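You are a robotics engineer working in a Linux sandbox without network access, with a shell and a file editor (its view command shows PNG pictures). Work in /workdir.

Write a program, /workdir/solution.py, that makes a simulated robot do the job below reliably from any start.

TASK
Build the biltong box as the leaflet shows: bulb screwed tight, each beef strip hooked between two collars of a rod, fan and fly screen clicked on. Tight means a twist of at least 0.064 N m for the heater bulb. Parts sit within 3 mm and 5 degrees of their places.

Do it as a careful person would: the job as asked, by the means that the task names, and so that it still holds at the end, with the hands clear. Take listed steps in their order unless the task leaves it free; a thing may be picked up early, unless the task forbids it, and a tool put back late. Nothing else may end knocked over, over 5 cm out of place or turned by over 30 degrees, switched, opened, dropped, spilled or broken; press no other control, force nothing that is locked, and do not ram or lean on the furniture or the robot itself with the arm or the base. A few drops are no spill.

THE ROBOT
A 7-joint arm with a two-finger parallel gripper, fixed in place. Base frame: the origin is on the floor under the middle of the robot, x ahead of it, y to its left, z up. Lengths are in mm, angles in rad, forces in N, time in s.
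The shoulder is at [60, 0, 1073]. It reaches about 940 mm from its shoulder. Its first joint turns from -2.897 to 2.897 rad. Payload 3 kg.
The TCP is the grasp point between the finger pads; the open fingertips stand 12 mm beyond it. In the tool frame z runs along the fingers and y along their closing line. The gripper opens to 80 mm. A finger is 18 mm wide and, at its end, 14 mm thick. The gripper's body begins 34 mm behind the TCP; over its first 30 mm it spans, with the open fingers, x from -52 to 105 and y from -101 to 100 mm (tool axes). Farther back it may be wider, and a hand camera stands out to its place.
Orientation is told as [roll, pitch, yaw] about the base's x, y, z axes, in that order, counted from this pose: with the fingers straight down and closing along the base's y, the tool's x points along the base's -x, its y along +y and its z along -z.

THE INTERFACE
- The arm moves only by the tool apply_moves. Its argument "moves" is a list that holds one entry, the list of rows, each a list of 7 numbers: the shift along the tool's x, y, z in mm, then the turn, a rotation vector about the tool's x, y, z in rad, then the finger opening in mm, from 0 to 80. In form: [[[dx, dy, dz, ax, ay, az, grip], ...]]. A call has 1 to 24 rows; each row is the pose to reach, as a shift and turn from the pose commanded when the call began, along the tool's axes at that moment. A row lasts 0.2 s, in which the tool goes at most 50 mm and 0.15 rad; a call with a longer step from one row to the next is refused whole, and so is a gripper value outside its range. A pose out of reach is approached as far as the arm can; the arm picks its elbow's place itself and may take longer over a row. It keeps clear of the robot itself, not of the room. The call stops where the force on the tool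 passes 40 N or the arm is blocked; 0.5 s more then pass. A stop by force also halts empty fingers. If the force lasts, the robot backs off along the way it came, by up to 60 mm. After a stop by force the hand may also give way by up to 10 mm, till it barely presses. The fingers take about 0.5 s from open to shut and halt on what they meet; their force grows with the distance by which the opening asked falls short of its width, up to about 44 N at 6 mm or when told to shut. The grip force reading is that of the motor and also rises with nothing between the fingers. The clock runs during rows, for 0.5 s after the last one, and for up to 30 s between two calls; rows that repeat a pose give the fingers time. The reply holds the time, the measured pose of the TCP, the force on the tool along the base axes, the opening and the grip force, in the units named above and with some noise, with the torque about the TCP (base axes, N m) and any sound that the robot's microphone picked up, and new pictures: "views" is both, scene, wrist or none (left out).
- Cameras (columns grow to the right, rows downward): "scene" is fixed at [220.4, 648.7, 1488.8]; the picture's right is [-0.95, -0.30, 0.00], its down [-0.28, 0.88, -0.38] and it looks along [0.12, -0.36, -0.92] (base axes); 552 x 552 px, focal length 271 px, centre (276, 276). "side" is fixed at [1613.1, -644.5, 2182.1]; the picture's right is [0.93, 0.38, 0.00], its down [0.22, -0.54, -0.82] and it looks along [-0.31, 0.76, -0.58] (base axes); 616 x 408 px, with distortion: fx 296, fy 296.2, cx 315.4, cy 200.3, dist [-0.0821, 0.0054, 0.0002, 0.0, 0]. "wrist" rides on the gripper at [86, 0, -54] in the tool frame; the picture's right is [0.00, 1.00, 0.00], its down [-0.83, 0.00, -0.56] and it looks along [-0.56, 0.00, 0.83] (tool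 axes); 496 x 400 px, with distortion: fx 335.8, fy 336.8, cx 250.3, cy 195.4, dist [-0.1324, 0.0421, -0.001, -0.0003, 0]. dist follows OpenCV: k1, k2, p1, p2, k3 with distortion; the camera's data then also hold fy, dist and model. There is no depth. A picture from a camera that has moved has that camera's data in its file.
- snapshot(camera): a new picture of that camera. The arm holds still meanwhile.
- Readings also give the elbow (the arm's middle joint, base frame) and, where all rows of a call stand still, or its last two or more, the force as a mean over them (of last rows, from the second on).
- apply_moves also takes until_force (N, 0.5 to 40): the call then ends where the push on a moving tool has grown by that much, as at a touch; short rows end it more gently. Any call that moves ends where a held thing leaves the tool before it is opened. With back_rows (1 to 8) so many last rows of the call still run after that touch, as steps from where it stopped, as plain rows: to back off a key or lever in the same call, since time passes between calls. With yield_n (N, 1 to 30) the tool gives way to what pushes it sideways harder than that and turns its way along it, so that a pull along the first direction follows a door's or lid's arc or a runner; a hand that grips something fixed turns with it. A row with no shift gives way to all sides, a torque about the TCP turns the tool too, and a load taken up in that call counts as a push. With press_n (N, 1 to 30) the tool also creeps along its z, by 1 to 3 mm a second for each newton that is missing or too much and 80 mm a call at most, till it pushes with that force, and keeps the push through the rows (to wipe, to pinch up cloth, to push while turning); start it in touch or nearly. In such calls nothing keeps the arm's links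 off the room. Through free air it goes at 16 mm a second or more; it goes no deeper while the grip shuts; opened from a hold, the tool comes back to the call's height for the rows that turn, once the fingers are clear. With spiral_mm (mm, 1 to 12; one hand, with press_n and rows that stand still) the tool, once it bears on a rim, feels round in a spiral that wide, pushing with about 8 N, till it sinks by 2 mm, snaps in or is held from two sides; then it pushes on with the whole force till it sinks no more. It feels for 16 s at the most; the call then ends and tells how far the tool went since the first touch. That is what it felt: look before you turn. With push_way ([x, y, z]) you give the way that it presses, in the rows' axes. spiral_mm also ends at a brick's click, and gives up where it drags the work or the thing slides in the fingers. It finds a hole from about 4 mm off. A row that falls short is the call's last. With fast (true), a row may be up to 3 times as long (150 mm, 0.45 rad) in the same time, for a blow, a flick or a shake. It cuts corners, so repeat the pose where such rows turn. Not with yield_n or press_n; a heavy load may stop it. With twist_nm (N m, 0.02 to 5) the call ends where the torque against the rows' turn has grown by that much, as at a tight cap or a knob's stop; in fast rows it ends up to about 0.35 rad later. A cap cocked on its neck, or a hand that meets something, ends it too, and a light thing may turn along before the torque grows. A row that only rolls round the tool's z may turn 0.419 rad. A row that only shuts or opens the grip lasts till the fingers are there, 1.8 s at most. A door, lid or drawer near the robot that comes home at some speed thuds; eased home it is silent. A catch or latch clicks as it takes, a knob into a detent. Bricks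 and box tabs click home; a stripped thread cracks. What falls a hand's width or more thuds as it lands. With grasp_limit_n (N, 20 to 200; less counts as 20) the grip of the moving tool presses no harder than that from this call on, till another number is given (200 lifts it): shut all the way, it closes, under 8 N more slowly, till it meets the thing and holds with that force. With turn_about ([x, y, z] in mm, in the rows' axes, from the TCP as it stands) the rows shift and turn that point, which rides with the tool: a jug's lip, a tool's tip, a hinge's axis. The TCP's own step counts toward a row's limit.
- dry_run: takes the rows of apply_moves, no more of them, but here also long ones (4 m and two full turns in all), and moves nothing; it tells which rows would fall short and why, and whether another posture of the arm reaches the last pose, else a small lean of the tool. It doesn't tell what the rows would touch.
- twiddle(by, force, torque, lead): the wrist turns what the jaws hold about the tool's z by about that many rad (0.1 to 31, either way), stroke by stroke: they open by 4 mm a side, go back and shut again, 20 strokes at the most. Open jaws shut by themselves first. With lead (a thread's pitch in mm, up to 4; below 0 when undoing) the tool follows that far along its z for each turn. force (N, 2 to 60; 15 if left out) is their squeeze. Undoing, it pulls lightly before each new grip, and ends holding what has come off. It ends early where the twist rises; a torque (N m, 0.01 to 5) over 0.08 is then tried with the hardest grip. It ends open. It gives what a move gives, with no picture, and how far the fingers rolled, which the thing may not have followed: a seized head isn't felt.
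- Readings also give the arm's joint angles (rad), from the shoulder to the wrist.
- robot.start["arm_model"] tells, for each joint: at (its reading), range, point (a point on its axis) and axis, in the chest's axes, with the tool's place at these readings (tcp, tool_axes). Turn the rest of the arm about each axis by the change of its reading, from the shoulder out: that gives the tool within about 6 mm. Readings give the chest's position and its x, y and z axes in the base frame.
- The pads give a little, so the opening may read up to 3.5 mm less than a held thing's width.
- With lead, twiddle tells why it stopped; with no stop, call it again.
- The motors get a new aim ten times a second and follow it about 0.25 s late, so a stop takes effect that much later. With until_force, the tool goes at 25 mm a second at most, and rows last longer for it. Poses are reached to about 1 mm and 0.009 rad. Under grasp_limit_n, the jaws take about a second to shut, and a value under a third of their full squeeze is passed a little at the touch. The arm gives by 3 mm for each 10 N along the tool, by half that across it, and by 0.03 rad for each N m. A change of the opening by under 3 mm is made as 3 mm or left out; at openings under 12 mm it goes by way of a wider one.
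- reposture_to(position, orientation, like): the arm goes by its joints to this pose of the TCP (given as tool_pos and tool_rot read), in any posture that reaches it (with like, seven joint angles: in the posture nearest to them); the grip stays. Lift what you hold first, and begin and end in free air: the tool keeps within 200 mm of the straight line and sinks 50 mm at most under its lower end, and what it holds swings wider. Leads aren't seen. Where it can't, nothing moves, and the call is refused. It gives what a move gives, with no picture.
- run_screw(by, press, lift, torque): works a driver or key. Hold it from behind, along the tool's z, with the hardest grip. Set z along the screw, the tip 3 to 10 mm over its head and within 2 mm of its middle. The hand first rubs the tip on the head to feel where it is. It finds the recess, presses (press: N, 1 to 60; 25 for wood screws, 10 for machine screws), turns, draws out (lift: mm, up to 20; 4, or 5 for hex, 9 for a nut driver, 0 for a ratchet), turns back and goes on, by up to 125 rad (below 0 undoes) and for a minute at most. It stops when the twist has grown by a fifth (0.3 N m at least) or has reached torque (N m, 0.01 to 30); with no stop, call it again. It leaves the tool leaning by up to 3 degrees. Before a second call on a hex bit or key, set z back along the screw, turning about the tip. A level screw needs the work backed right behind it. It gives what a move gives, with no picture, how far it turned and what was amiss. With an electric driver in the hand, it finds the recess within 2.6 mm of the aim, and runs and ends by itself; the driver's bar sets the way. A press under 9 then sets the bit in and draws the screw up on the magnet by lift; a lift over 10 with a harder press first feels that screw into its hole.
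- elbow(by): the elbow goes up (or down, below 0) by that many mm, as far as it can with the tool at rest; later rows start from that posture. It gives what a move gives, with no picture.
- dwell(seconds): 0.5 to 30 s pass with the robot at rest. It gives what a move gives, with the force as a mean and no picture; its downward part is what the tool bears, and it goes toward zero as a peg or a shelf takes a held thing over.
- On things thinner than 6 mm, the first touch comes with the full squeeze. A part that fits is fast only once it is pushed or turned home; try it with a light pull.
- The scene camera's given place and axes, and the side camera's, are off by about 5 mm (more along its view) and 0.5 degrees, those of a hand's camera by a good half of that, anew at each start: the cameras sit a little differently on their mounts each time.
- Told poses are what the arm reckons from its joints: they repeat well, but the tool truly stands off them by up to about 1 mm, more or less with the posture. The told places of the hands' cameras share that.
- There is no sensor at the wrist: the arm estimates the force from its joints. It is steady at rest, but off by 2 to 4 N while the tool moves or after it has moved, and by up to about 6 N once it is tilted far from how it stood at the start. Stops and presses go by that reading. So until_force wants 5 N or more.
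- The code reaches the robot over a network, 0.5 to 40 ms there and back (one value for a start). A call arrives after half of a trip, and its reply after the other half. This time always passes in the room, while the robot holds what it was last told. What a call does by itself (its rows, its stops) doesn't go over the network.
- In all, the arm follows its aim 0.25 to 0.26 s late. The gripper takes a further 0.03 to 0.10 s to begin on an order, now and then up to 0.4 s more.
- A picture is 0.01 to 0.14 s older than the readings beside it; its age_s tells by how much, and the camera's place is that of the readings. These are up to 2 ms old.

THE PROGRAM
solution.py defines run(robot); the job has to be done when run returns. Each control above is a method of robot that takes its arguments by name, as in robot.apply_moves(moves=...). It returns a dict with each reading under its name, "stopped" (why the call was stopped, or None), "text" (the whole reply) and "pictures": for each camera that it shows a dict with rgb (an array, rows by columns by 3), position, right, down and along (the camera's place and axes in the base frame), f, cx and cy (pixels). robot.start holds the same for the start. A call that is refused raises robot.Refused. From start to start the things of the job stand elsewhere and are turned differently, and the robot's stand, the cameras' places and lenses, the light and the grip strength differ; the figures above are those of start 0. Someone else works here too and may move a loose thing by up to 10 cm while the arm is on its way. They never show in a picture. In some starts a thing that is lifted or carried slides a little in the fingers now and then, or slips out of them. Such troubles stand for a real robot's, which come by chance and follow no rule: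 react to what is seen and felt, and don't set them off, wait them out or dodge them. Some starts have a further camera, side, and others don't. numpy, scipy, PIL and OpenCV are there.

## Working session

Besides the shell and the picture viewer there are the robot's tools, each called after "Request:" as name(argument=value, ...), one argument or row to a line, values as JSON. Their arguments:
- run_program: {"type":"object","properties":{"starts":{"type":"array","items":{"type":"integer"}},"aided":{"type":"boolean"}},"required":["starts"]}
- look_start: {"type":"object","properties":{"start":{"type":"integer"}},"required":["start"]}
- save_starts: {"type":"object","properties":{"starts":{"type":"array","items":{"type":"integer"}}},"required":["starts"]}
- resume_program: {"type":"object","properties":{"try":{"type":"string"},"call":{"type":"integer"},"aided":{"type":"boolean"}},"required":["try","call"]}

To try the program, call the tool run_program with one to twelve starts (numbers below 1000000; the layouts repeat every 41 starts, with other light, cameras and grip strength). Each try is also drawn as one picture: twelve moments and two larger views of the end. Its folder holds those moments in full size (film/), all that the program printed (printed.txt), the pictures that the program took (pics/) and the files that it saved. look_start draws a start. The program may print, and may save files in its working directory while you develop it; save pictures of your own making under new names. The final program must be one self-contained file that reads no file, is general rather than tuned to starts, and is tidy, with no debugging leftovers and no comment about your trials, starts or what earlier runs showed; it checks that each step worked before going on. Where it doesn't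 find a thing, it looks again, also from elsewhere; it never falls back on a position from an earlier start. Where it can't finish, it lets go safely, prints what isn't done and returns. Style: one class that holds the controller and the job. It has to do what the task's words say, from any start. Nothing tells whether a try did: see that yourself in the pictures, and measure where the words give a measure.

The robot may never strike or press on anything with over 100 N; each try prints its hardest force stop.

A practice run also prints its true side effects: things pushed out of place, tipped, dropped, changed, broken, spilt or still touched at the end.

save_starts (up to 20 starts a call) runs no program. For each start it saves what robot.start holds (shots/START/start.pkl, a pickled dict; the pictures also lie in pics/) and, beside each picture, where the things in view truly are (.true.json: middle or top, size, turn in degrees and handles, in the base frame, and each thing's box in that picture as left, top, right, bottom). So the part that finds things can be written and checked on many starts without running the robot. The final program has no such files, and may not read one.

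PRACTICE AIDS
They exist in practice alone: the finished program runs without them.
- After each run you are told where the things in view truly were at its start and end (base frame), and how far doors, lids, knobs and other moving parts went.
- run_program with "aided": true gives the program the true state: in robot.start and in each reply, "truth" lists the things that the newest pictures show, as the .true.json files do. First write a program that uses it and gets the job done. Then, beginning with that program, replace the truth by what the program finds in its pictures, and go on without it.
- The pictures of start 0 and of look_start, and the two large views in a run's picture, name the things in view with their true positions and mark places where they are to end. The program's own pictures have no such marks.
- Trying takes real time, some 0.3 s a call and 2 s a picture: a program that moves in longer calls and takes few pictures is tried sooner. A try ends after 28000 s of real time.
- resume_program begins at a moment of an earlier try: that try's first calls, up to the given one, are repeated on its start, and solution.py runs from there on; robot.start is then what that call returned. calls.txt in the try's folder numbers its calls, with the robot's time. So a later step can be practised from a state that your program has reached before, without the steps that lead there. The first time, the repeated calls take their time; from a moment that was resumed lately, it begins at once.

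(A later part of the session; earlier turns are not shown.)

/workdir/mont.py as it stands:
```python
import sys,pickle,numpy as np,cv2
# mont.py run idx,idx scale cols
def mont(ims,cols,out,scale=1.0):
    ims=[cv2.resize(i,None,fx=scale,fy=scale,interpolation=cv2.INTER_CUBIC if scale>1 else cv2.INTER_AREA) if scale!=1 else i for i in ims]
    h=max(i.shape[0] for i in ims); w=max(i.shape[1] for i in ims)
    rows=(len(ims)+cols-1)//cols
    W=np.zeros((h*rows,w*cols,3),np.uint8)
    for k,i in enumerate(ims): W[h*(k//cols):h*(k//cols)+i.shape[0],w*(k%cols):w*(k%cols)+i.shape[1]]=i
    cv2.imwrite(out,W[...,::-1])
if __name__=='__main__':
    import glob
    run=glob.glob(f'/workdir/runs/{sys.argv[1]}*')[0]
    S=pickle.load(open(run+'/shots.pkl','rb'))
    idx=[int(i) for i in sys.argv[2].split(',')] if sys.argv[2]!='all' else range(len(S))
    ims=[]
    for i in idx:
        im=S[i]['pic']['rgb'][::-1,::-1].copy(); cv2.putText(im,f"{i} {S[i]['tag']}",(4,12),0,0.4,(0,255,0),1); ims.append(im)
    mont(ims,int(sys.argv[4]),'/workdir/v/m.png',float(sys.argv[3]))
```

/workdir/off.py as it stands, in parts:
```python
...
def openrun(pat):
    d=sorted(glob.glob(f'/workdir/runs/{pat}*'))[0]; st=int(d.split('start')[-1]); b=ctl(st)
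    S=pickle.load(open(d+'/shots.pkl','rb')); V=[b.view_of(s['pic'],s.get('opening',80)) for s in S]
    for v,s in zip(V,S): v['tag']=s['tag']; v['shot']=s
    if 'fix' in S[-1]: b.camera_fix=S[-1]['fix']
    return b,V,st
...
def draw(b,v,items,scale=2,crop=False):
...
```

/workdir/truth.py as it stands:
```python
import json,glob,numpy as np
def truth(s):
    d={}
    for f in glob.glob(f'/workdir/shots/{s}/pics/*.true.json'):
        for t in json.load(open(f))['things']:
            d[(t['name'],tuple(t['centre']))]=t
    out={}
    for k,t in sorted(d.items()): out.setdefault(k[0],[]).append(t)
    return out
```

View /workdir/runs/033_start1/film.png

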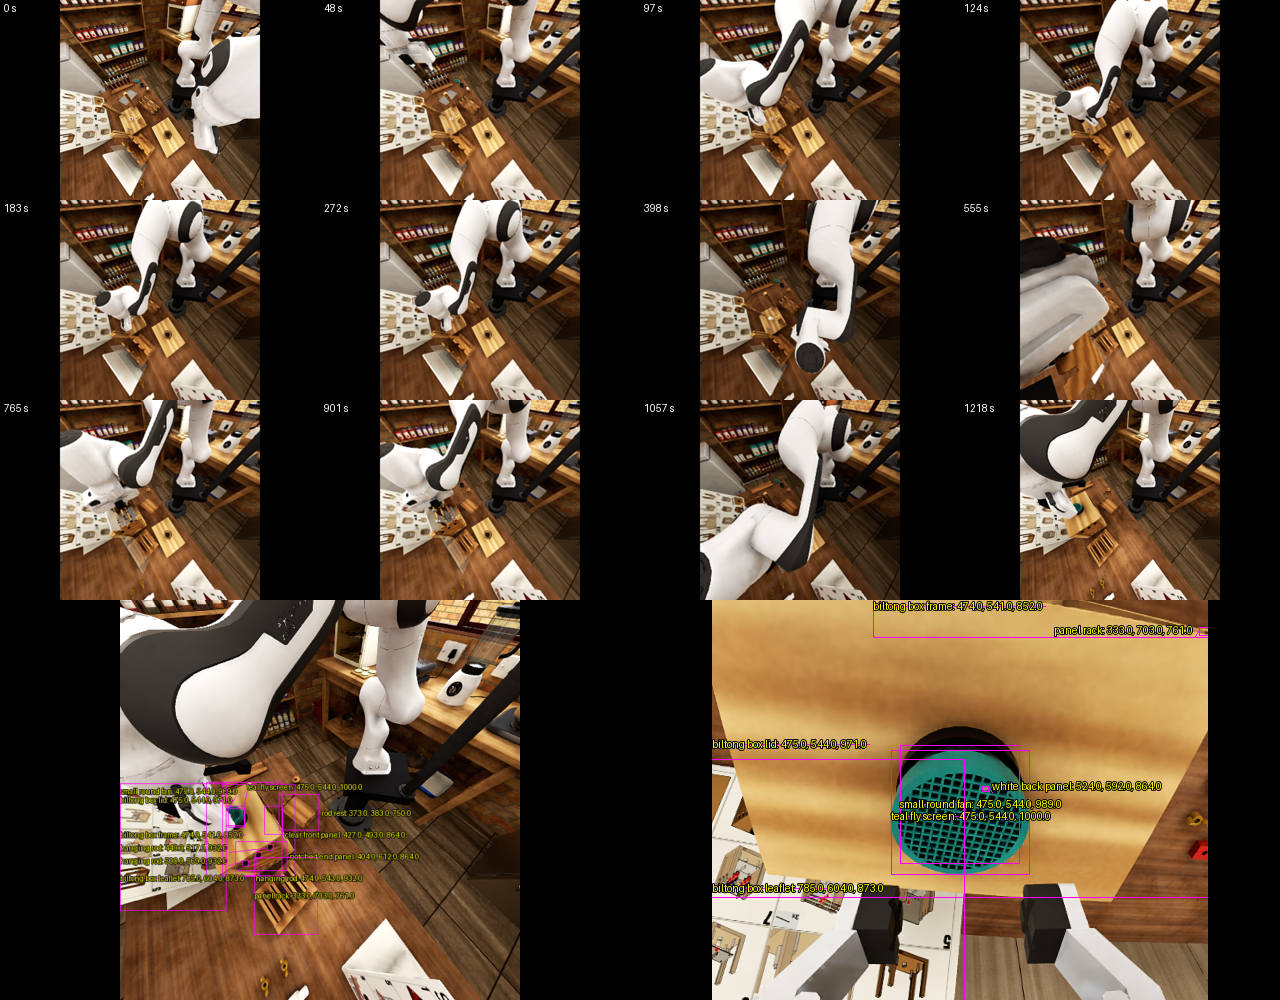

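```bash
cd /workdir; for d in runs/030_start0 runs/030_start2 runs/030_start3 runs/033_start1; do echo $d; grep -h "took hook\|hung" $d/log.txt | sed -E 's/.*\] (took hook|hung [-0-9.]+) z ([0-9.]+).* op ([0-9.]+) ([0-9.]+).*/\2:\3@\4/' | tr '\n' ' '; echo; done; grep -h "took" runs/033_start1/log.txt runs/030_start2/log.txt | grep -v hook | sed -E 's/.*took (\w+) z ([0-9.]+).* op ([0-9.]+) ([0-9.]+).*/\1 \3@\4/' | tr '\n' ';'; echo; awk '/DUMP tight/,0' runs/033_start5/log.txt | cut -c1-250 | head -24;  awk '/DUMP plate/,0' runs/033_start4/log.txt | cut -c1-200 | head -50
```

```text
runs/030_start0
146.4:11.1@44.3 213.3:11.1@44.6 147.0:10.7@43.9 213.6:10.5@43.8 147.3:11.2@44.3 213.9:11.2@43.9 146.8:12.1@43.9 213.9:11.9@44.0 147.7:11.4@44.0 214.3:11.2@43.8 148.3:11.2@44.6 215.0:11.2@43.9 
runs/030_start2
146.5:12.7@25.2 213.4:12.7@24.6 147.2:12.7@24.7 214.2:12.5@25.0 147.4:12.7@25.1 214.1:12.7@25.4 147.1:12.7@25.2 213.6:12.7@25.0 146.9:12.7@25.5 213.2:12.7@25.7 147.6:12.7@25.1 213.8:12.7@24.8 
runs/030_start3
147.1:12.4@30.3 213.7:12.4@30.3 147.5:12.4@29.6 213.9:12.4@30.1 147.9:12.4@30.2 214.6:12.4@30.0 147.3:12.4@30.1 213.9:12.2@30.7 147.0:12.2@30.1 213.6:12.1@30.1 146.8:12.4@29.7 213.4:12.4@30.0 
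runs/033_start1
145.9:11.6@44.1 212.5:11.3@43.7 146.4:10.4@43.8 212.5:10.1@44.3 146.7:10.4@43.9 213.2:10.1@44.0 147.0:11.0@43.9 213.2:11.0@44.4 146.8:11.3@44.1 213.1:11.0@43.7 146.5:11.3@44.1 213.4:11.0@44.0 
bulb 24.1@16.8;plate 7.5@44.0;plate 7.8@44.1;end 3.8@44.0;end 4.1@43.5;white 4.1@44.1;rod 10.4@44.6;rod 10.4@44.3;rod 10.7@43.6;clear 3.8@43.8;lid 56.5@43.7;fan 46.4@43.9;screen 52.8@43.7;bulb 23.9@19.1;plate 7.8@25.1;plate 7.8@24.4;end 3.9@24.4;end 3.9@25.1;white 3.9@24.6;rod 10.7@24.5;rod 10.9@24.9;rod 10.7@24.8;clear 3.9@24.4;lid 56.7@25.1;fan 46.5@25.3;screen 53.3@24.8;
[145 p22] DUMP tight
[148 p23] frame 0.83 [787.78 144.05 740.22] yaw 79.34 z [0.0, 0.0, 1.0]
[148 p23] shove frame 53.87 [10.5 31.5  0. ] yaw 0.00 z [0.0, 0.0, 1.0]
[148 p23] chose frame 0.72 [-99. -69. 217.] yaw 90.00 z [0.0, 0.0, -1.0]
[152 p23] shoved z 223.7 F [ 8.  -8.6  9.1] T [ 0.04 -0.12 -0.43] op 22.0 45.1 q3 -0.05  
[154 p23] TROUBLE the drip plate the arm was held up: it fell short
[158 p24] frame 0.22 [756.82 159.27 740.22] yaw 78.18 z [-0.0, -0.0, 1.0]
[161 p25] frame 0.86 [776.2 152.7 740. ] yaw 77.75 z [0.0, 0.0, 1.0]
[161 p25] frame 0.37 [753.2  188.67 740.  ] yaw 167.57 z [0.0, 0.0, 1.0]
[164 p26] frame 0.87 [776.11 152.44 740.  ] yaw 77.77 z [0.0, 0.0, 1.0]
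[164 p26] shove frame 50.14 [-6.88 28.8   0.22] yaw -2.43 z [0.0, 0.0, 1.0]
[164 p26] chose frame 0.86 [-99. -69. 217.] yaw 90.00 z [0.0, 0.0, -1.0]
[168 p26] shoved z 228.2 F [13.2  1.6 13.4] T [ 0.05 -0.18 -0.35] op 22.0 45.0 q3 -0.06  
[170 p26] TROUBLE the drip plate the arm was held up: it fell short
[174 p27] frame 0.22 [752.75 153.67 740.22] yaw 75.71 z [0.0, -0.0, 1.0]
[177 p28] frame 0.89 [772.54 148.26 740.  ] yaw 74.19 z [0.0, 0.0, 1.0]
[177 p28] frame 0.36 [809.02 168.57 740.  ] yaw 163.62 z [0.0, 0.0, 1.0]
[177 p28] frame 0.43 [751.67 185.49 740.  ] yaw 164.04 z [0.0, 0.0, 1.0]
[180 p29] frame 0.89 [772.12 148.28 740.  ] yaw 74.16 z [0.0, 0.0, 1.0]
[180 p29] shove frame 48.52 [-3.58 25.61  0.22] yaw 1.18 z [0.0, 0.0, 1.0]
[180 p29] chose frame 0.95 [-99. -69. 217.] yaw 90.00 z [0.0, 0.0, -1.0]
[184 p29] shoved z 226.5 F [12.8  0.7 11.3] T [-0.36 -0.15 -0.6 ] op 22.0 45.5 q3 -0.06  
[186 p29] TROUBLE the drip plate the arm was held up: it fell short
[190 p30] frame 0.25 [750.23 154.14 740.22] yaw 74.83 z [0.0, 0.0, 1.0]
[197 p31] DUMP plate
[203 p33] rack 0.58 [304.78 836.66 739.81] yaw -66.72 z [0.0, 0.0, 1.0]
[203 p33] end 0.85 [249.63 812.65 739.81] yaw -66.26 z [-0.0135, -0.0059, 0.9999]
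[203 p33] end 0.31 [246.88 810.81 739.91] yaw -66.46 z [0.0337, 0.0145, 0.9993]
[203 p33] end 0.85 [249.71 812.67 739.81] yaw -66.26 z [-0.0139, -0.0059, 0.9999]
[203 p33] shove rack 114.73 [  0.  -31.5   0. ] yaw -16.00 z [0.0, 0.0, 1.0]
[203 p33] shove rack 107.07 [  0. -42.   0.] yaw -12.00 z [0.0, 0.0, 1.0]
[203 p33] chose end 5.69 [ 52.   0. 203.] yaw -0.00 z [0.0, 0.0, -1.0]
[207 p33] shoved z 203.0 F [ 1.2 -0.9 -1. ] T [ 0.12 -0.21  0.12] op 4.0 30.2 q3 0.37  
[215 p35] rack 0.41 [275.49 823.72 739.88] yaw -81.89 z [-0.0, -0.0002, 1.0]
[218 p36] rack 0.47 [275.32 823.04 740.  ] yaw -81.70 z [0.0, 0.0, 1.0]
[221 p37] rack 0.5 [274.97 822.94 740.  ] yaw -81.97 z [0.0, 0.0, 1.0]
[236 p42] rack 0.56 [274.83 823.28 740.  ] yaw -81.80 z [0.0, 0.0, 1.0]
[242 p44] rack 0.38 [275.29 823.6  740.  ] yaw -81.72 z [0.0, 0.0, 1.0]
[245 p45] rack 0.47 [274.89 822.9  740.  ] yaw -81.78 z [0.0, 0.0, 1.0]
[263 p51] rack 0.56 [274.63 823.21 740.  ] yaw -81.84 z [0.0, 0.0, 1.0]
[269 p53] rack 0.4 [275.59 823.66 740.  ] yaw -81.74 z [0.0, 0.0, 1.0]
[272 p54] rack 0.47 [275.01 822.84 740.  ] yaw -81.76 z [0.0, 0.0, 1.0]
[290 p60] rack 0.56 [275.04 823.34 740.  ] yaw -81.90 z [0.0, 0.0, 1.0]
[290 p60] TROUBLE end panel 1 the end panel was not found
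[292 p60] ELBOW [0.656, 0.161, 0.738, 1.737, -0.108, 1.285, 0.075]
[299 p62] rack 0.4 [275.51 823.55 740.  ] yaw -81.84 z [0.0, 0.0, 1.0]
[302 p63] rack 0.47 [274.98 823.11 740.  ] yaw -81.72 z [0.0, 0.0, 1.0]
[320 p69] rack 0.53 [274.76 823.17 740.  ] yaw -81.88 z [0.0, 0.0, 1.0]
[326 p71] rack 0.4 [275.63 823.69 740.  ] yaw -81.84 z [0.0, 0.0, 1.0]
[329 p72] rack 0.47 [274.99 823.15 740.  ] yaw -81.76 z [0.0, 0.0, 1.0]
[347 p78] rack 0.55 [274.97 823.3  740.  ] yaw -81.87 z [0.0, 0.0, 1.0]
[353 p80] rack 0.38 [275.5  823.65 740.  ] yaw -81.86 z [0.0, 0.0, 1.0]
[356 p81] rack 0.46 [274.98 822.61 740.  ] yaw -81.80 z [0.0, 0.0, 1.0]
[374 p87] rack 0.57 [274.87 823.16 740.  ] yaw -81.83 z [0.0, 0.0, 1.0]
[374 p87] TROUBLE end panel 1 the end panel was not found
[381 p89] rack 0.39 [275.43 823.74 740.  ] yaw -81.84 z [0.0, 0.0, 1.0]
[384 p90] rack 0.47 [274.86 822.68 740.  ] yaw -81.82 z [0.0, 0.0, 1.0]
[402 p96] rack 0.56 [274.88 823.13 740.  ] yaw -81.82 z [0.0, 0.0, 1.0]
[408 p98] rack 0.39 [275.14 823.77 740.  ] yaw -81.86 z [0.0, 0.0, 1.0]
[411 p99] rack 0.47 [275.07 823.21 740.  ] yaw -81.77 z [0.0, 0.0, 1.0]
[429 p105] rack 0.56 [274.8  823.12 740.  ] yaw -81.79 z [0.0, 0.0, 1.0]
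[435 p107] rack 0.4 [275.27 823.82 740.  ] yaw -81.91 z [0.0, 0.0, 1.0]
[438 p108] rack 0.45 [275.01 822.88 740.  ] yaw -81.78 z [0.0, 0.0, 1.0]
[456 p114] rack 0.55 [274.78 823.24 740.  ] yaw -81.80 z [0.0, 0.0, 1.0]
[456 p114] TROUBLE end panel 1 the end panel was not found
[458 p114] ELBOW [0.646, 0.166, 0.756, 1.731, -0.122, 1.293, 0.082]
[465 p116] rack 0.39 [275.33 823.55 740.  ] yaw -81.91 z [0.0, 0.0, 1.0]
[468 p117] rack 0.48 [274.97 823.17 740.  ] yaw -81.77 z [0.0, 0.0, 1.0]
[486 p123] rack 0.54 [274.82 823.09 740.  ] yaw -81.88 z [0.0, 0.0, 1.0]
[492 p125] rack 0.37 [275.5  823.72 740.  ] yaw -81.80 z [0.0, 0.0, 1.0]
[495 p126] rack 0.47 [274.98 823.41 740.  ] yaw -81.82 z [0.0, 0.0, 1.0]
[513 p132] rack 0.55 [274.8  823.19 740.  ] yaw -81.83 z [0.0, 0.0, 1.0]
[519 p134] rack 0.39 [275.23 823.68 740.  ] yaw -81.88 z [0.0, 0.0, 1.0]
[522 p135] rack 0.46 [275.02 823.11 740.  ] yaw -81.80 z [0.0, 0.0, 1.0]
```

```bash
cd /workdir; cat > t16.py <<'E'
from off import *
b,V,st=openrun('033_start4')
ims=[]
for i in (32,33,34,35,36,42):
    sh,w,_=[f for f in V[i]['shot']['fits'] if len(f[0]['edges'])>900][-1] if any(len(f[0]['edges'])>900 for f in V[i]['shot']['fits']) else (None,None,None)
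    R=V[33]['shot']['fits'][0][1] if i<34 else V[35]['shot']['fits'][0][1]
    ims.append(draw(b,V[i],[(b.shapes['rack'],R)],1.3))
mont(ims,3,'v/m.png')
E
python3 t16.py
```

```text
(no output)
```

View /workdir/v/m.png

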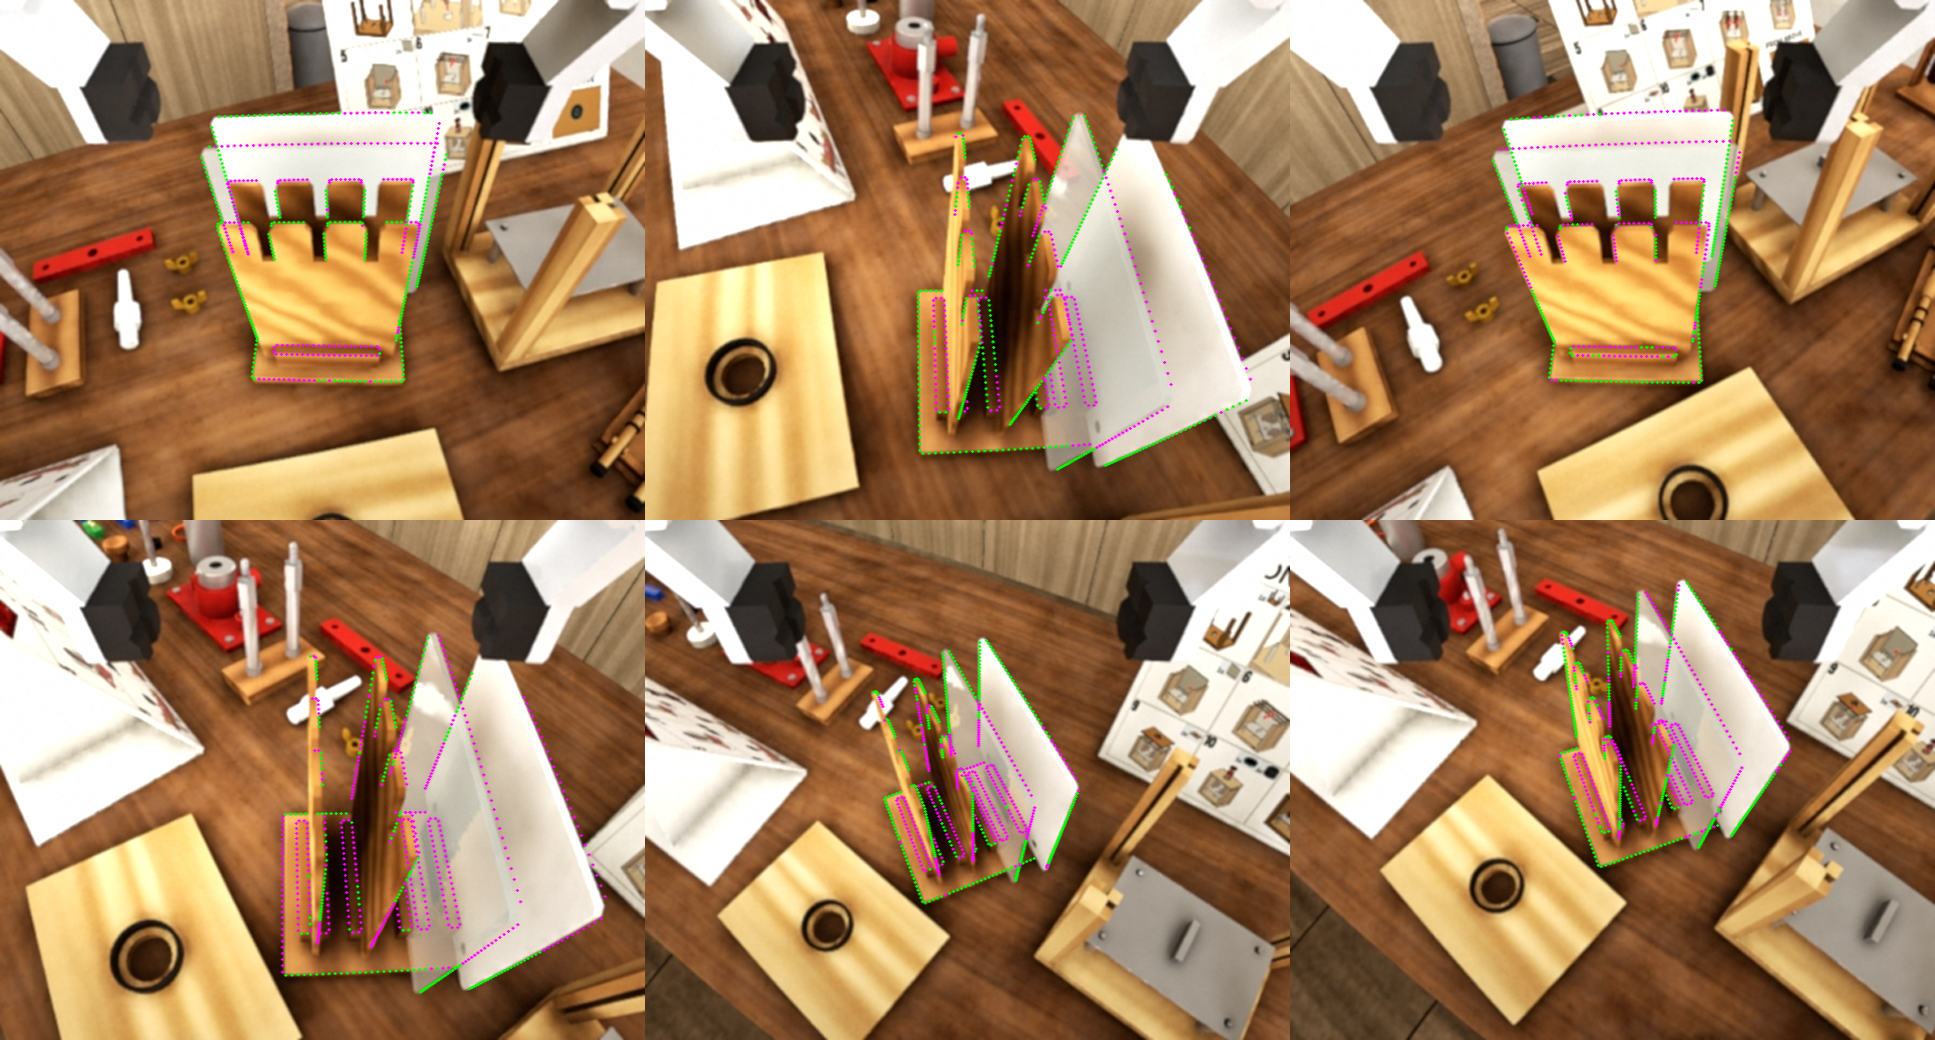

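```bash
cd /workdir; ls; wc -l src/*.py; cat build.sh; cat full.py; cat exp.py; cat dev.py
```

```text
L
S
__pycache__
ba.py
base.py
build.sh
cal_005.npy
cal_006.npy
dev.py
dv.py
e1.py
ed.py
exp.py
fix006.npy
full.py
lay.py
lib.py
mont.py
off.py
pics
plan.py
runs
shots
solution.py
src
src_v1
src_v2
start0
t1.py
t10.py
t11.py
t12.py
t13.py
t14.py
t15.py
t16.py
t2.py
t3.py
t4.py
t5.py
t6.py
t7.py
t8.py
t9.py
tl.py
truth.py
v
   33 src/00_head.py
  132 src/10_geom.py
  197 src/20_models.py
  197 src/30_arm.py
  223 src/40_eye.py
  127 src/45_room.py
  146 src/50_find.py
  188 src/60_hand.py
  315 src/70_job.py
    4 src/90_tmp.py
 1562 total
#!/bin/bash
# build.sh [experiment.py]
cd /workdir
if [ -z "$1" ]; then cat src/*.py > solution.py; else cat src/*.py dev.py "$1" > solution.py; fi
cat src/*.py > lib.py
python3 -m py_compile solution.py
TAGS='survey bulb tight plate panel0 panel1 panel2 rod0 rod1 rod2 strip0 strip1 strip2 strip3 strip4 strip5 panel3 lid fan fanclick screen screenclick'.split()
def play(b,after=None,until=None):
    S=list(zip(TAGS,b.steps()))
    if after: S=S[TAGS.index(after)+1:]
    try:
        for n,st in S:
            b.tag=n
            if not b.persist(*st): print('GAVE UP',n); b.trace('GAVE UP'); break
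            b.dump(n)
            if n==until: break
        else: print('DONE')
        b.clear_hand()
    finally: b.save()
TAGS='survey bulb tight plate panel0 panel1 panel2 rod0 rod1 rod2 strip0 strip1 strip2 strip3 strip4 strip5 panel3 lid fan fanclick screen screenclick'.split()
def play(b,after=None,until=None):
    S=list(zip(TAGS,b.steps()))
    if after: S=S[TAGS.index(after)+1:]
    try:
        for n,st in S:
            b.tag=n
            if not b.persist(*st): print('GAVE UP',n); b.trace('GAVE UP'); break
            b.dump(n)
            if n==until: break
        else: print('DONE')
        b.clear_hand()
    finally: b.save()
def run(robot): play(Dev(robot))

import pickle as _pk, time as _time, os as _os
_LOG=open('log.txt','w')
def log(*a):
    print(*[fmt(x) if getattr(x,"shape",0)==(4,4) else (round(float(x),2) if isinstance(x,(float,np.floating)) else x) for x in a],file=_LOG,flush=True)
np.set_printoptions(precision=2,suppress=True,linewidth=170)
def fmt(p): return f"{p[:3,3].round(2)} yaw {np.degrees(yaw_of(p)):.2f} z {p[:3,2].round(4).tolist()}"
class _Rob:
    def __init__(s,r): s.r=r; s.start=r.start; s.Refused=r.Refused; s.n=0
    def __getattr__(s,k):
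        f=getattr(s.r,k)
        def g(**a):
            s.n+=1; s.last=f(**a); return s.last
        return g
class Dev(BiltongBox):
    shots=[]; tag=''
    def __init__(self,robot): super().__init__(_Rob(robot))
    def trace(self,*a): log(f'[{self.robot.n} p{len(self.shots)-1}]',*a)
    def view_of(self,shot,opening):
        v=super().view_of(shot,opening); self.shots.append(dict(tag=self.tag,pic=shot,opening=opening,fix=self.camera_fix.copy(),place=dict(self.place),load=self.load,held=self.held,fits=[])); v['idx']=len(self.shots)-1; return v
    def fit(self,shape,where,views,*a,**k):
        r=super().fit(shape,where,views,*a,**k)
        for v in views:
            if 'idx' in v and len(self.shots[v['idx']]['fits'])<14: self.shots[v['idx']]['fits'].append((shape,r[0],np.packbits(v['free'])))
        return r
    def picture(self):
        v=super().picture()
        if self.load:
            key=dict(end='end panel',white='white back',clear='clear front',hook='beef',plate='drip',lid='box lid',bulb='heater bulb',rod='hanging rod',fan='round fan',screen='fly screen')[self.load]
            mid=dict(end=112,white=112,clear=112,hook=88,plate=9.5,lid=14,bulb=26,rod=17.6,fan=14.7,screen=6.5)[self.load]
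            exp=carry(self.tool@self.held,mid*Z); T=[np.array(t['centre'])-exp for t in self.robot.last.get('truth',[]) if key in t['name']]
            if T: self.trace('TRUE',self.load,min(T,key=np.linalg.norm)@self.tool[:3,:3])
        return v
    def note_reply(self):
        if 'sound' in self.reply['text'] or 'heard' in self.reply['text'] or (self.reply['stopped'] and 'changed by' not in self.reply['stopped']): self.trace('NOTE',self.reply['stopped'],self.said())
    def save(self): _pk.dump(self.shots,open('shots.pkl','wb'))
    def st(self,*a):
        r=self.reply; m=inverse(self.aim)@self.tool
        self.trace(*a,'z',self.tool[2,3]-740,'F',np.array(r['contact_force']),'T',np.array(r['ft_torque']),'op',r['opening'],r['finger_force'],'q3',r['joint angles'][2],(r['stopped'] or '')[:34],self.said())
    def said(self):
        keep=[l for l in self.reply['text'].split('\n') if not l.startswith(('joints allow','stopped in','mean force','time_s','tool_','contact_f','ft_tor','opening','finger_f','joint ang','elbow','chest'))]
        return ' | '.join(keep)[:400]
    def dump(self,name):
        _pk.dump({k:v for k,v in self.__dict__.items() if k not in('robot','reply')},open(f'state_{name}_{self.robot.n}.pkl','wb')); self.trace('DUMP',name)
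    def load(self,path):
        self.__dict__.update(_pk.load(open(path,'rb')))
def resume(robot,pat):
    import glob
    b=Dev.__new__(Dev); b.robot=_Rob(robot); b.reply=robot.start; path=sorted(glob.glob('/workdir/runs/'+pat))[-1]; b.load(path)
    b.robot.n=int(path.split('_')[-1][:-4])
    b.shapes={'rack':b.shapes['rack'],**{k:(dict(v,solids=b.shapes[k]['solids']) if k in('frame','lid') else v) for k,v in SHAPES.items()}}; b.bulk={**BULK,**{k:b.bulk[k] for k in ('frame','rack','lid')}}
    if 'tool_pos' not in b.reply: b.reply=b.robot.dwell(seconds=0.5)
    return b
```

```bash
cd /workdir; cat src/00_head.py src/10_geom.py src/20_models.py
```

```text
"""Builds the biltong box as its leaflet shows.

Every thing is found by matching a model of its edges to pictures of the wrist camera, which is
calibrated on the box frame first. Lengths are in mm, angles in rad; poses are 4 x 4 matrices.
"""
import contextlib
import itertools
import re
from functools import partial

import cv2
import numpy as np
from scipy.spatial.transform import Rotation

X, Y, Z = np.eye(3)
DEG = np.pi / 180
FINGERS_DOWN = np.diag([-1.0, 1.0, -1.0])

# The hand camera in the tool frame; the rows are the picture's right, down and along.
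CAMERA_AT = np.array([86.5, 0.0, -54.0])
CAMERA_AXES = np.array([[0.0, 1.0, 0.0], [-0.8271, 0.0, -0.5621], [-0.5621, 0.0, 0.8271]])

# The arm: TCP to the wrist along the tool and across it, and the longest stretch from the shoulder.
WRIST_BACK, WRIST_ASIDE, STRETCH = 207.0, 88.0, 714.0
# The variances with which it reaches a place and an orientation.
SCATTER = np.diag(np.repeat([0.5, 0.005], 3) ** 2)

# Weights of red, green and blue in which a thing stands out from what lies round it.
BRIGHT, WHITE, WOOD = (0.3, 0.6, 0.1), (0.0, 0.3, 0.7), (0.7, 0.6, -0.3)
TEAL, SLATE = (-1.0, 0.7, 0.3), (-0.5, 0.0, 1.5)

ROD_HEIGHT = 17.6


class Trouble(Exception):
    """A step did not work out."""


def unit(v):
    return v / np.maximum(np.linalg.norm(v, axis=-1, keepdims=True), 1e-9)


def wrap(angle, period=2 * np.pi):
    return (angle + period / 2) % period - period / 2


def pose(at=(0, 0, 0), turn=(0, 0, 0)):
    """The pose with this place and this rotation vector or matrix."""
    result = np.eye(4)
    result[:3, :3] = turn if np.ndim(turn) == 2 else cv2.Rodrigues(np.array(turn, float))[0]
    result[:3, 3] = at
    return result


def shift(x=0.0, y=0.0, z=0.0):
    return pose((x, y, z))


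def spin(axis, angle, about=(0, 0, 0)):
    """A turn about the line through a point."""
    return pose(about) @ pose(turn=np.multiply(axis, angle)) @ pose(np.negative(about))


def hand(at, yaw=0.0):
    """The tool pose with the fingers straight down; the camera looks along yaw."""
    return pose(at, Z * yaw) @ pose(turn=FINGERS_DOWN)


def inverse(p):
    return np.linalg.inv(p)


def carry(p, points):
    return np.asarray(points, float) @ p[:3, :3].T + p[:3, 3]


def rotvec(p):
    return Rotation.from_matrix(p[:3, :3]).as_rotvec()


def yaw_of(p):
    return np.arctan2(p[1, 0], p[0, 0])


def apart(a, b):
    """The level distance between two poses."""
    return np.linalg.norm(a[:2, 3] - b[:2, 3])


def between(a, b, share):
    step = inverse(a) @ b
    return a @ pose(step[:3, 3] * share, rotvec(step) * share)


def edge(a, b, out, face, sign=0, rim=False, step=5.0, radius=0.0):
    """Samples of a straight edge of a face: place, outward direction, face normal, radius, sign, rim.

    The sign is 1 where the face is brighter than what lies beyond the edge and -1 where it is darker.
    A rim counts only where it is the thing's outline.
    """
    a, b = np.array(a, float), np.array(b, float)
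    count = max(2, int(round(np.linalg.norm(b - a) / step)))
    places = a + np.outer((np.arange(count) + 0.5) / count, b - a)
    return np.c_[places, np.tile(np.r_[out, face, radius, sign, rim], (count, 1))]


def block(low, high, sign=0, step=5.0):
    """The outline of a box."""
    middle, half = np.add(low, high) / 2, np.subtract(high, low) / 2
    edges = []
    for (face, out, along), s, t in itertools.product(itertools.permutations((X, Y, Z)), (1, -1), (1, -1)):
        centre = middle + half * (s * face + t * out)
        edges.append(edge(centre - half * along, centre + half * along, t * out, s * face, sign, True, step))
    return np.vstack(edges)


def ring(centre, radius, sign=0, hole=False, rim=False, face=Z, step=2.5):
    """The outer edge of a disc, or the edge of a hole."""
    count = max(10, int(2 * np.pi * radius / step))
    angles = np.arange(count) * 2 * np.pi / count
    out = np.outer(np.cos(angles), Y) + np.outer(np.sin(angles), np.cross(face, Y))
    return np.c_[np.add(centre, radius * out), -out if hole else out,
                 np.tile(np.r_[face, 0.0, sign, rim], (count, 1))]


def barrel(a, b, radius, sign=0, step=3.0):
    """The two sides that a cylinder shows from wherever it is seen."""
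    axis = unit(np.subtract(b, a))
    return np.vstack([edge(a, b, axis, 0 * Z, sign, False, step, side * radius) for side in (1, -1)])


def cylinder(a, b, radius, sign=0):
    """The outline of a cylinder along x or z."""
    axis = unit(np.subtract(b, a))
    ends = np.vstack([ring(b, radius, sign, rim=True, face=axis), ring(a, radius, sign, rim=True, face=-axis)])
    return np.vstack([barrel(a, b, radius, sign), ends, ends[:, [0, 1, 2, 6, 7, 8, 3, 4, 5, 9, 10, 11]]])


def moved(p, samples):
    turn = p[:3, :3].T
    return np.c_[carry(p, samples[:, :3]), samples[:, 3:6] @ turn, samples[:, 6:9] @ turn, samples[:, 9:]]


def mirrored(*edges, axes=(0, 1)):
    samples = np.vstack(edges)
    for axis in axes:
        samples = np.vstack([samples, moved(np.diag(1.0 - 2 * np.eye(4)[axis]), samples)])
    return samples


def plan_view(samples):
    """The samples of known sign that outline a thing from above."""
    samples = samples.copy()
    lying = (samples[:, 9] != 0) & (samples[:, 5] == 0)
    samples[lying, 3:6] = np.cross(samples[lying, 3:6], Z) * np.sign(samples[lying, 9:10])
    samples[lying, :3] += samples[lying, 3:6] * np.abs(samples[lying, 9:10])
    return samples[(lying | (samples[:, 8] > 0.999)) & (samples[:, 10] != 0)]


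def model(*edges, colour=BRIGHT, period=np.pi, solids=()):
    """A thing's edges, those to search by, the turn after which it looks the same, and the boxes that hide edges."""
    edges = np.vstack(edges)
    return dict(edges=edges, key=plan_view(edges), colour=np.array(colour, np.float32), period=period,
                solids=np.array(solids, float).reshape(-1, 2, 3))



def only(samples, test):
    return samples[test(*samples[:, :3].T)]


def frame_model():
    post = [only(block((88, 58, 24), (110, 80, 224), 1, 8),
                 lambda x, y, z: (z > 25) & ((z < 223) | (x > 109) | (y > 79)))]
    for s in (1, -1):
        x, y = 99 + 2.4 * s, 69 + 2.4 * s
        post += [edge((x, 58, 34), (x, 58, 224), -s * X, -Y, 1, step=12),
                 edge((88, y, 34), (88, y, 224), -s * Y, -X, 1, step=12),
                 edge((x, 59, 224), (x, 64, 224), -s * X, Z, 1, step=2),
                 edge((89, y, 224), (94, y, 224), -s * Y, Z, 1, step=2)]
    base = only(block((-110, -80, 4), (110, 80, 24), 1), lambda x, y, z: (z < 24) | (abs(x) < 87) | (abs(y) < 57))
    posts = [np.sort([(88 * s, 58 * t, 0), (110 * s, 80 * t, 224)], axis=0) for s in (1, -1) for t in (1, -1)]
    return model(mirrored(*post), base, ring((0, 0, 40), 13.2, 1, rim=True), ring((0, 0, 40), 7, 1, hole=True),
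                 solids=posts)


def bulb_model():
    lower = ring((0, 0, 27.2), 12.5, 1, rim=True, face=-Z)
    return model(barrel((0, 0, 30), (0, 0, 44), 13.1, 1), ring((0, 0, 46.9), 12.4, 1, rim=True), lower,
                 lower[:, [0, 1, 2, 6, 7, 8, 3, 4, 5, 9, 10, 11]], colour=WHITE, period=0)


def plate_model():
    holes = mirrored(ring((68, 40, 3), 3.7, 1, hole=True))
    return model(block((-83, -53, 0), (83, 53, 3), 1), holes, colour=WHITE,
                 solids=[(-3.3, -21, 3), (3.3, 21, 19)])


def rod_model():
    def part(start, end, radius, sign):
        return (barrel if sign > 0 else cylinder)((start, 0, ROD_HEIGHT), (end, 0, ROD_HEIGHT), radius, sign)

    return model(mirrored(part(0, 15, 5.85, 1), part(17, 31, 3.9, 1), part(38, 47, 3.9, 1), part(54, 101, 3.9, 1),
                          part(33, 35.7, 6.7, -1), part(49, 51.7, 6.7, -1), part(103.5, 111, 6.7, -1), axes=(0,)))


def lid_model():
    return model(block((-110, -80, 8), (110, 80, 18), 1), ring((0, 0, 28), 28.3, -1, rim=True),
                 ring((0, 0, 18), 28.3, -1), solids=[(-18, -18, 18), (18, 18, 28)])


def hook_model():
    profile = np.array([(0, y, z) for y, z in ((-8.6, 127), (-8.6, 121.3), (-5.6, 121.3), (-5.6, 125.7), (0, 129.7),
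                                               (5.6, 125.7), (5.6, 110), (-1.5, 102), (-1.5, 97), (1.5, 97),
                                               (1.5, 99.5), (8.8, 108.5), (8.8, 127))])
    sides = []
    for (a, b), face in itertools.product(zip(profile, profile[1:]), (X, -X)):
        out = unit(np.cross(b - a, X))
        sides += [edge(a + 3 * face, b + 3 * face, out, face, 1, True, 1.5),
                  edge(a + 3 * face, b + 3 * face, face, out, 1, True, 1.5)]
    return model(block((-3, -7, 132.7), (3, 7, 148), 1, 2), *sides, colour=WHITE, period=2 * np.pi,
                 solids=[(-3, -7, 130), (3, 7, 148), (-3, 5.6, 108), (3, 8.8, 130)])


def top_face(low, high, sign=1, step=5.0):
    edges = block(low, high, sign, step)
    edges[:, 11] = 0
    return edges[edges[:, 8] == 1]


def stand_model():
    upright = only(block((111, -11.7, 12), (120, 11.7, 132.6), 1), lambda x, y, z: (z > 40) & (z < 132))
    return model(top_face((-120, -39.5, 0), (120, 39.5, 12)), barrel((-110, 0, 125), (110, 0, 125), 4, 0, 8),
                 mirrored(upright, top_face((111, -11.7, 0), (120, 11.7, 132.6), step=2), axes=(0,)), colour=WOOD,
                 solids=[(111, -11.7, 12), (120, 11.7, 132.6), (-120, -11.7, 12), (-111, 11.7, 132.6)])


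def panel_model(kind):
    if kind == "end":
        teeth = [block((start, -2, 211), (end, 2, 212), 1, 3) for start, end in ((7, 29), (43, 64.5))]
        sides = [edge((x, y, 176), (x, y, 207), way * X, y / 2 * Y, 0, True, 4)
                 for x, way in ((4.5, -1), (31.5, 1), (40.5, -1)) for y in (2, -2)]
        outline = only(block((-64.5, -2, 12), (64.5, 2, 212)), lambda x, y, z: (z > 50) & (z < 211))
        return model(mirrored(only(np.vstack(teeth), lambda x, y, z: z == 212), *sides, axes=(0,)), outline)
    outline = only(block((-94.5, -2, 12), (94.5, 2, 212), 1), lambda x, y, z: (z > 20) & ((z < 205) | (abs(x) < 89)))
    return model(outline, colour=WHITE)


def rack_model(panels):
    """The rack with these panels in it."""
    bars = [((-50, y + start, 10), (50, y + end, 41)) for y in (-60, -20, 20, 60) for start, end in ((-12, -2.6), (2.6, 12))]
    key = np.vstack([top_face((-75, -85, 0), (75, 85, 10.4)), *(top_face(*bar) for bar in bars)])
    edges, solids = [key], bars
    for kind, slot, _ in panels:
        edges.append(moved(shift(y=slot) @ spin(X, 0.014), panel_model(kind)["edges"]))
        if kind != "clear":
            solids.append(carry(shift(y=slot), BULK[kind][0]) - [0 * Z, 36 * Z * (kind == "end")])
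            key = only(key, lambda x, y, z: (y < slot + 50 * (z < 12)) | (z > 50))
        if kind == "white":
            sides = [edge((94.5, slot - 2, z), (94.5, slot - 1, z), X, Z, 1, step=0.2) for z in (110, 145, 180, 205)]
            key = np.vstack([key, mirrored(*sides, edge((0, slot, 212), (90, slot, 212), Y, Z, 1), axes=(0,))])
    return dict(model(*edges, period=2 * np.pi, solids=solids), key=key)


def rack_bulk(panels):
    boxes = [((-75, -85, 0), (75, 85, 12)), ((-50, -72, 0), (50, 72, 41))]
    return boxes + [carry(shift(y=slot), BULK[kind][0]) + [-6 * Y, 6 * Y] for kind, slot, _ in panels]


SHAPES = dict(
    frame=frame_model(), bulb=bulb_model(), plate=plate_model(), rod=rod_model(), lid=lid_model(),
    hook=hook_model(), stand=stand_model(), end=panel_model("end"), white=panel_model("white"),
    clear=panel_model("clear"),
    fan=model(cylinder(0 * Z, 29.5 * Z, 24.1, 1), ring(29.5 * Z, 20.9, 1, hole=True), colour=SLATE, period=0),
    screen=model(cylinder(0 * Z, 13 * Z, 27.2, 1), colour=TEAL, period=0))

# The share of a thing's edges that must be seen for it to count as found.
ENOUGH = dict(frame=0.55, bulb=0.75, plate=0.65, rod=0.65, lid=0.6, hook=0.6, stand=0.45, end=0.55, white=0.55,
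              clear=0.4, fan=0.6, screen=0.68, rack=0.5)

# The share that must be seen once it is built in.
SEATED = dict(bulb=0.6, plate=0.55, end=0.4, white=0.45, clear=0.4, rod=0.5, hook=0.35, lid=0.45, fan=0.5, screen=0.5)

# The room that things take up, as boxes (low corner, high corner) in their own frames.
BULK = dict(
    frame=[((-110, -83, 0), (110, 80, 24)), *SHAPES["frame"]["solids"]],
    stand=[((-120, -40, 0), (120, 40, 12)), ((-120, -13, 0), (120, 13, 148))],
    cradle=[((-111, -50, 0), (111, 50, 25))], holder=[((-22, -22, 0), (22, 22, 17))],
    bulb=[((-13, -13, 0), (13, 13, 48))], plate=[((-83, -53, 0), (83, 53, 3)), ((-4, -21, 0), (4, 21, 19))],
    lid=[((-110, -80, 0), (110, 80, 18)), ((-28, -28, 0), (28, 28, 28))],
    fan=[((-24, -24, 0), (24, 24, 30))], screen=[((-27, -27, 0), (27, 27, 13))],
    end=[((-64.5, -2, 12), (64.5, 2, 212))], white=[((-94.5, -2, 12), (94.5, 2, 212))],
    clear=[((-94.5, -2, 12), (94.5, 2, 212))], rod=[((-111, -7, 11), (111, 7, 24))],
    hook=[((-3, -10, 100), (3, 10, 148)), ((-13, -6, 28), (13, 6, 105))])

# The things that the camera sees well enough in the fingers to tell whether they have slid.
WATCHED = ("bulb", "plate", "rod", "hook", "lid", "fan", "screen")


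def skin(low, high, step=14.0):
    """Points all over the surface of a box."""
    axes = [np.linspace(a, b, int((b - a) / step) + 2) for a, b in zip(low, high)]
    grid = np.stack(np.meshgrid(*axes), axis=-1).reshape(-1, 3)
    return grid[np.any((grid == low) | (grid == high), axis=1)]


# The hand without its fingers in the tool frame, and the wrist's housing with its axis along z.
HAND = np.vstack([skin((-20, -102, -64), (20, 102, -34)), skin((-32, -102, -126), (32, 102, -64)),
                  skin((-53, -35, -160), (-32, 35, -58)), skin((32, -46, -160), (46, 46, -90)),
                  skin((46, -46, -100), (108, 46, -44)), skin((46, -30, -160), (90, 30, -100))])
HOUSING = np.vstack([ring(along * Z, 50 if along < 120 else 38, step=14)[:, :3] for along in range(-56, 131, 15)])

# The height from which a thing is let down to its seat, where that is far.
ENTRIES = dict(end=205, white=205, clear=205, hook=130)
HOLDERS = dict(bulb="holder", rod="cradle", hook="stand", end="rack", white="rack", clear="rack")

# Each panel's kind, its slot in the rack and its side of the frame; where the rods and the strips go.
PANELS = [("end", -60, pose((99, 0, 12), Z * np.pi / 2)), ("end", -20, pose((-99, 0, 12), Z * np.pi / 2)),
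          ("white", 60, shift(0, 69, 12)), ("clear", 20, shift(0, -69, 12))]
NEAR_SLOT = -60
ROD_SEATS = [shift(0, y, 191.7 - ROD_HEIGHT) for y in (36, 0, -36)]
STRIP_SEATS = [pose((x, y, 66.6), Z * np.pi) for y in (36, 0, -36) for x in (42.3, -42.3)]
VENT_HEIGHTS = dict(fan=18.0, screen=38.0)
BULB_SEATS = [pose(27.7 * Z, Z * side * np.pi / 2) for side in (1, -1)]

# The way by which a hook comes off its bar, in its own frame.
UNHOOK = [shift(z=11.5), shift(y=15, z=11.5), shift(y=15, z=30)]


def either_way(seat):
    return [seat, seat @ spin(Z, np.pi)]


def round_grasps(height, count=8):
    return [(0.0, hand(height * Z, 2 * np.pi * k / count)) for k in range(count)]


def panel_grasps(kind):
    """Grasps along a panel's top edge, upright or leaning along it, with their costs."""
    offsets = (0, 18, 52) if kind == "end" else (0, 35, 66, 82)
    return [(0.08 * offset + 0.5 * lean, pose((side * offset, 0, 203), Y * side * lean * DEG) @ hand(0 * Z, yaw))
            for offset, lean, side, yaw in itertools.product(offsets, range(0, 49, 8), (1, -1), (0, np.pi))
            if (side > 0 or offset or lean) and (lean <= 32 or offset == offsets[-1])]


GRASPS = dict(
    bulb=round_grasps(47), lid=round_grasps(31.5, 12), fan=round_grasps(25), screen=round_grasps(14),
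    end=panel_grasps("end"), white=panel_grasps("white"), clear=panel_grasps("clear"),
    frame=[(0.0, shift(x, y) @ grasp) for x in (99, -99) for y in (69, -69) for _, grasp in round_grasps(217, 4)],
    plate=[(0.4 * abs(lean) + 0.3 * abs(offset), hand((0, offset, 17.5 + 0.08 * abs(lean)), yaw) @ spin(Y, lean * DEG))
           for offset in (0, 10, -10) for lean in range(-32, 33, 8) for yaw in (np.pi / 2, -np.pi / 2)],
    rod=[(0.3 * abs(roll) + 0.15 * abs(offset), pose((offset, 0, ROD_HEIGHT), X * roll * DEG) @ hand(5 * Z, yaw))
         for offset in (0, 66, -66) for roll in range(-24, 25, 6) for yaw in (0, np.pi)],
    hook=[(0.6 * abs(lean), hand((147 + 0.06 * abs(lean)) * Z, yaw) @ spin(Y, lean * DEG))
          for yaw in (0, np.pi) for lean in range(-24, 25, 8)])

# The opening with which the fingers come to a thing, and the thing's least and greatest width.
JAWS = dict(frame=(38, 22, 22), bulb=(44, 26, 26), plate=(22, 8, 8), end=(18, 6, 4), white=(18, 6, 4), clear=(18, 6, 4),
            rod=(19, 7.8, 11.7), hook=(24, 14, 14), lid=(72, 56.6, 56.6), fan=(66, 48.2, 48.2), screen=(72, 53.6, 53.6))

# The strain at a thing's seat beyond which it is rather put down and taken anew.
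REGRASP = 22.0
```

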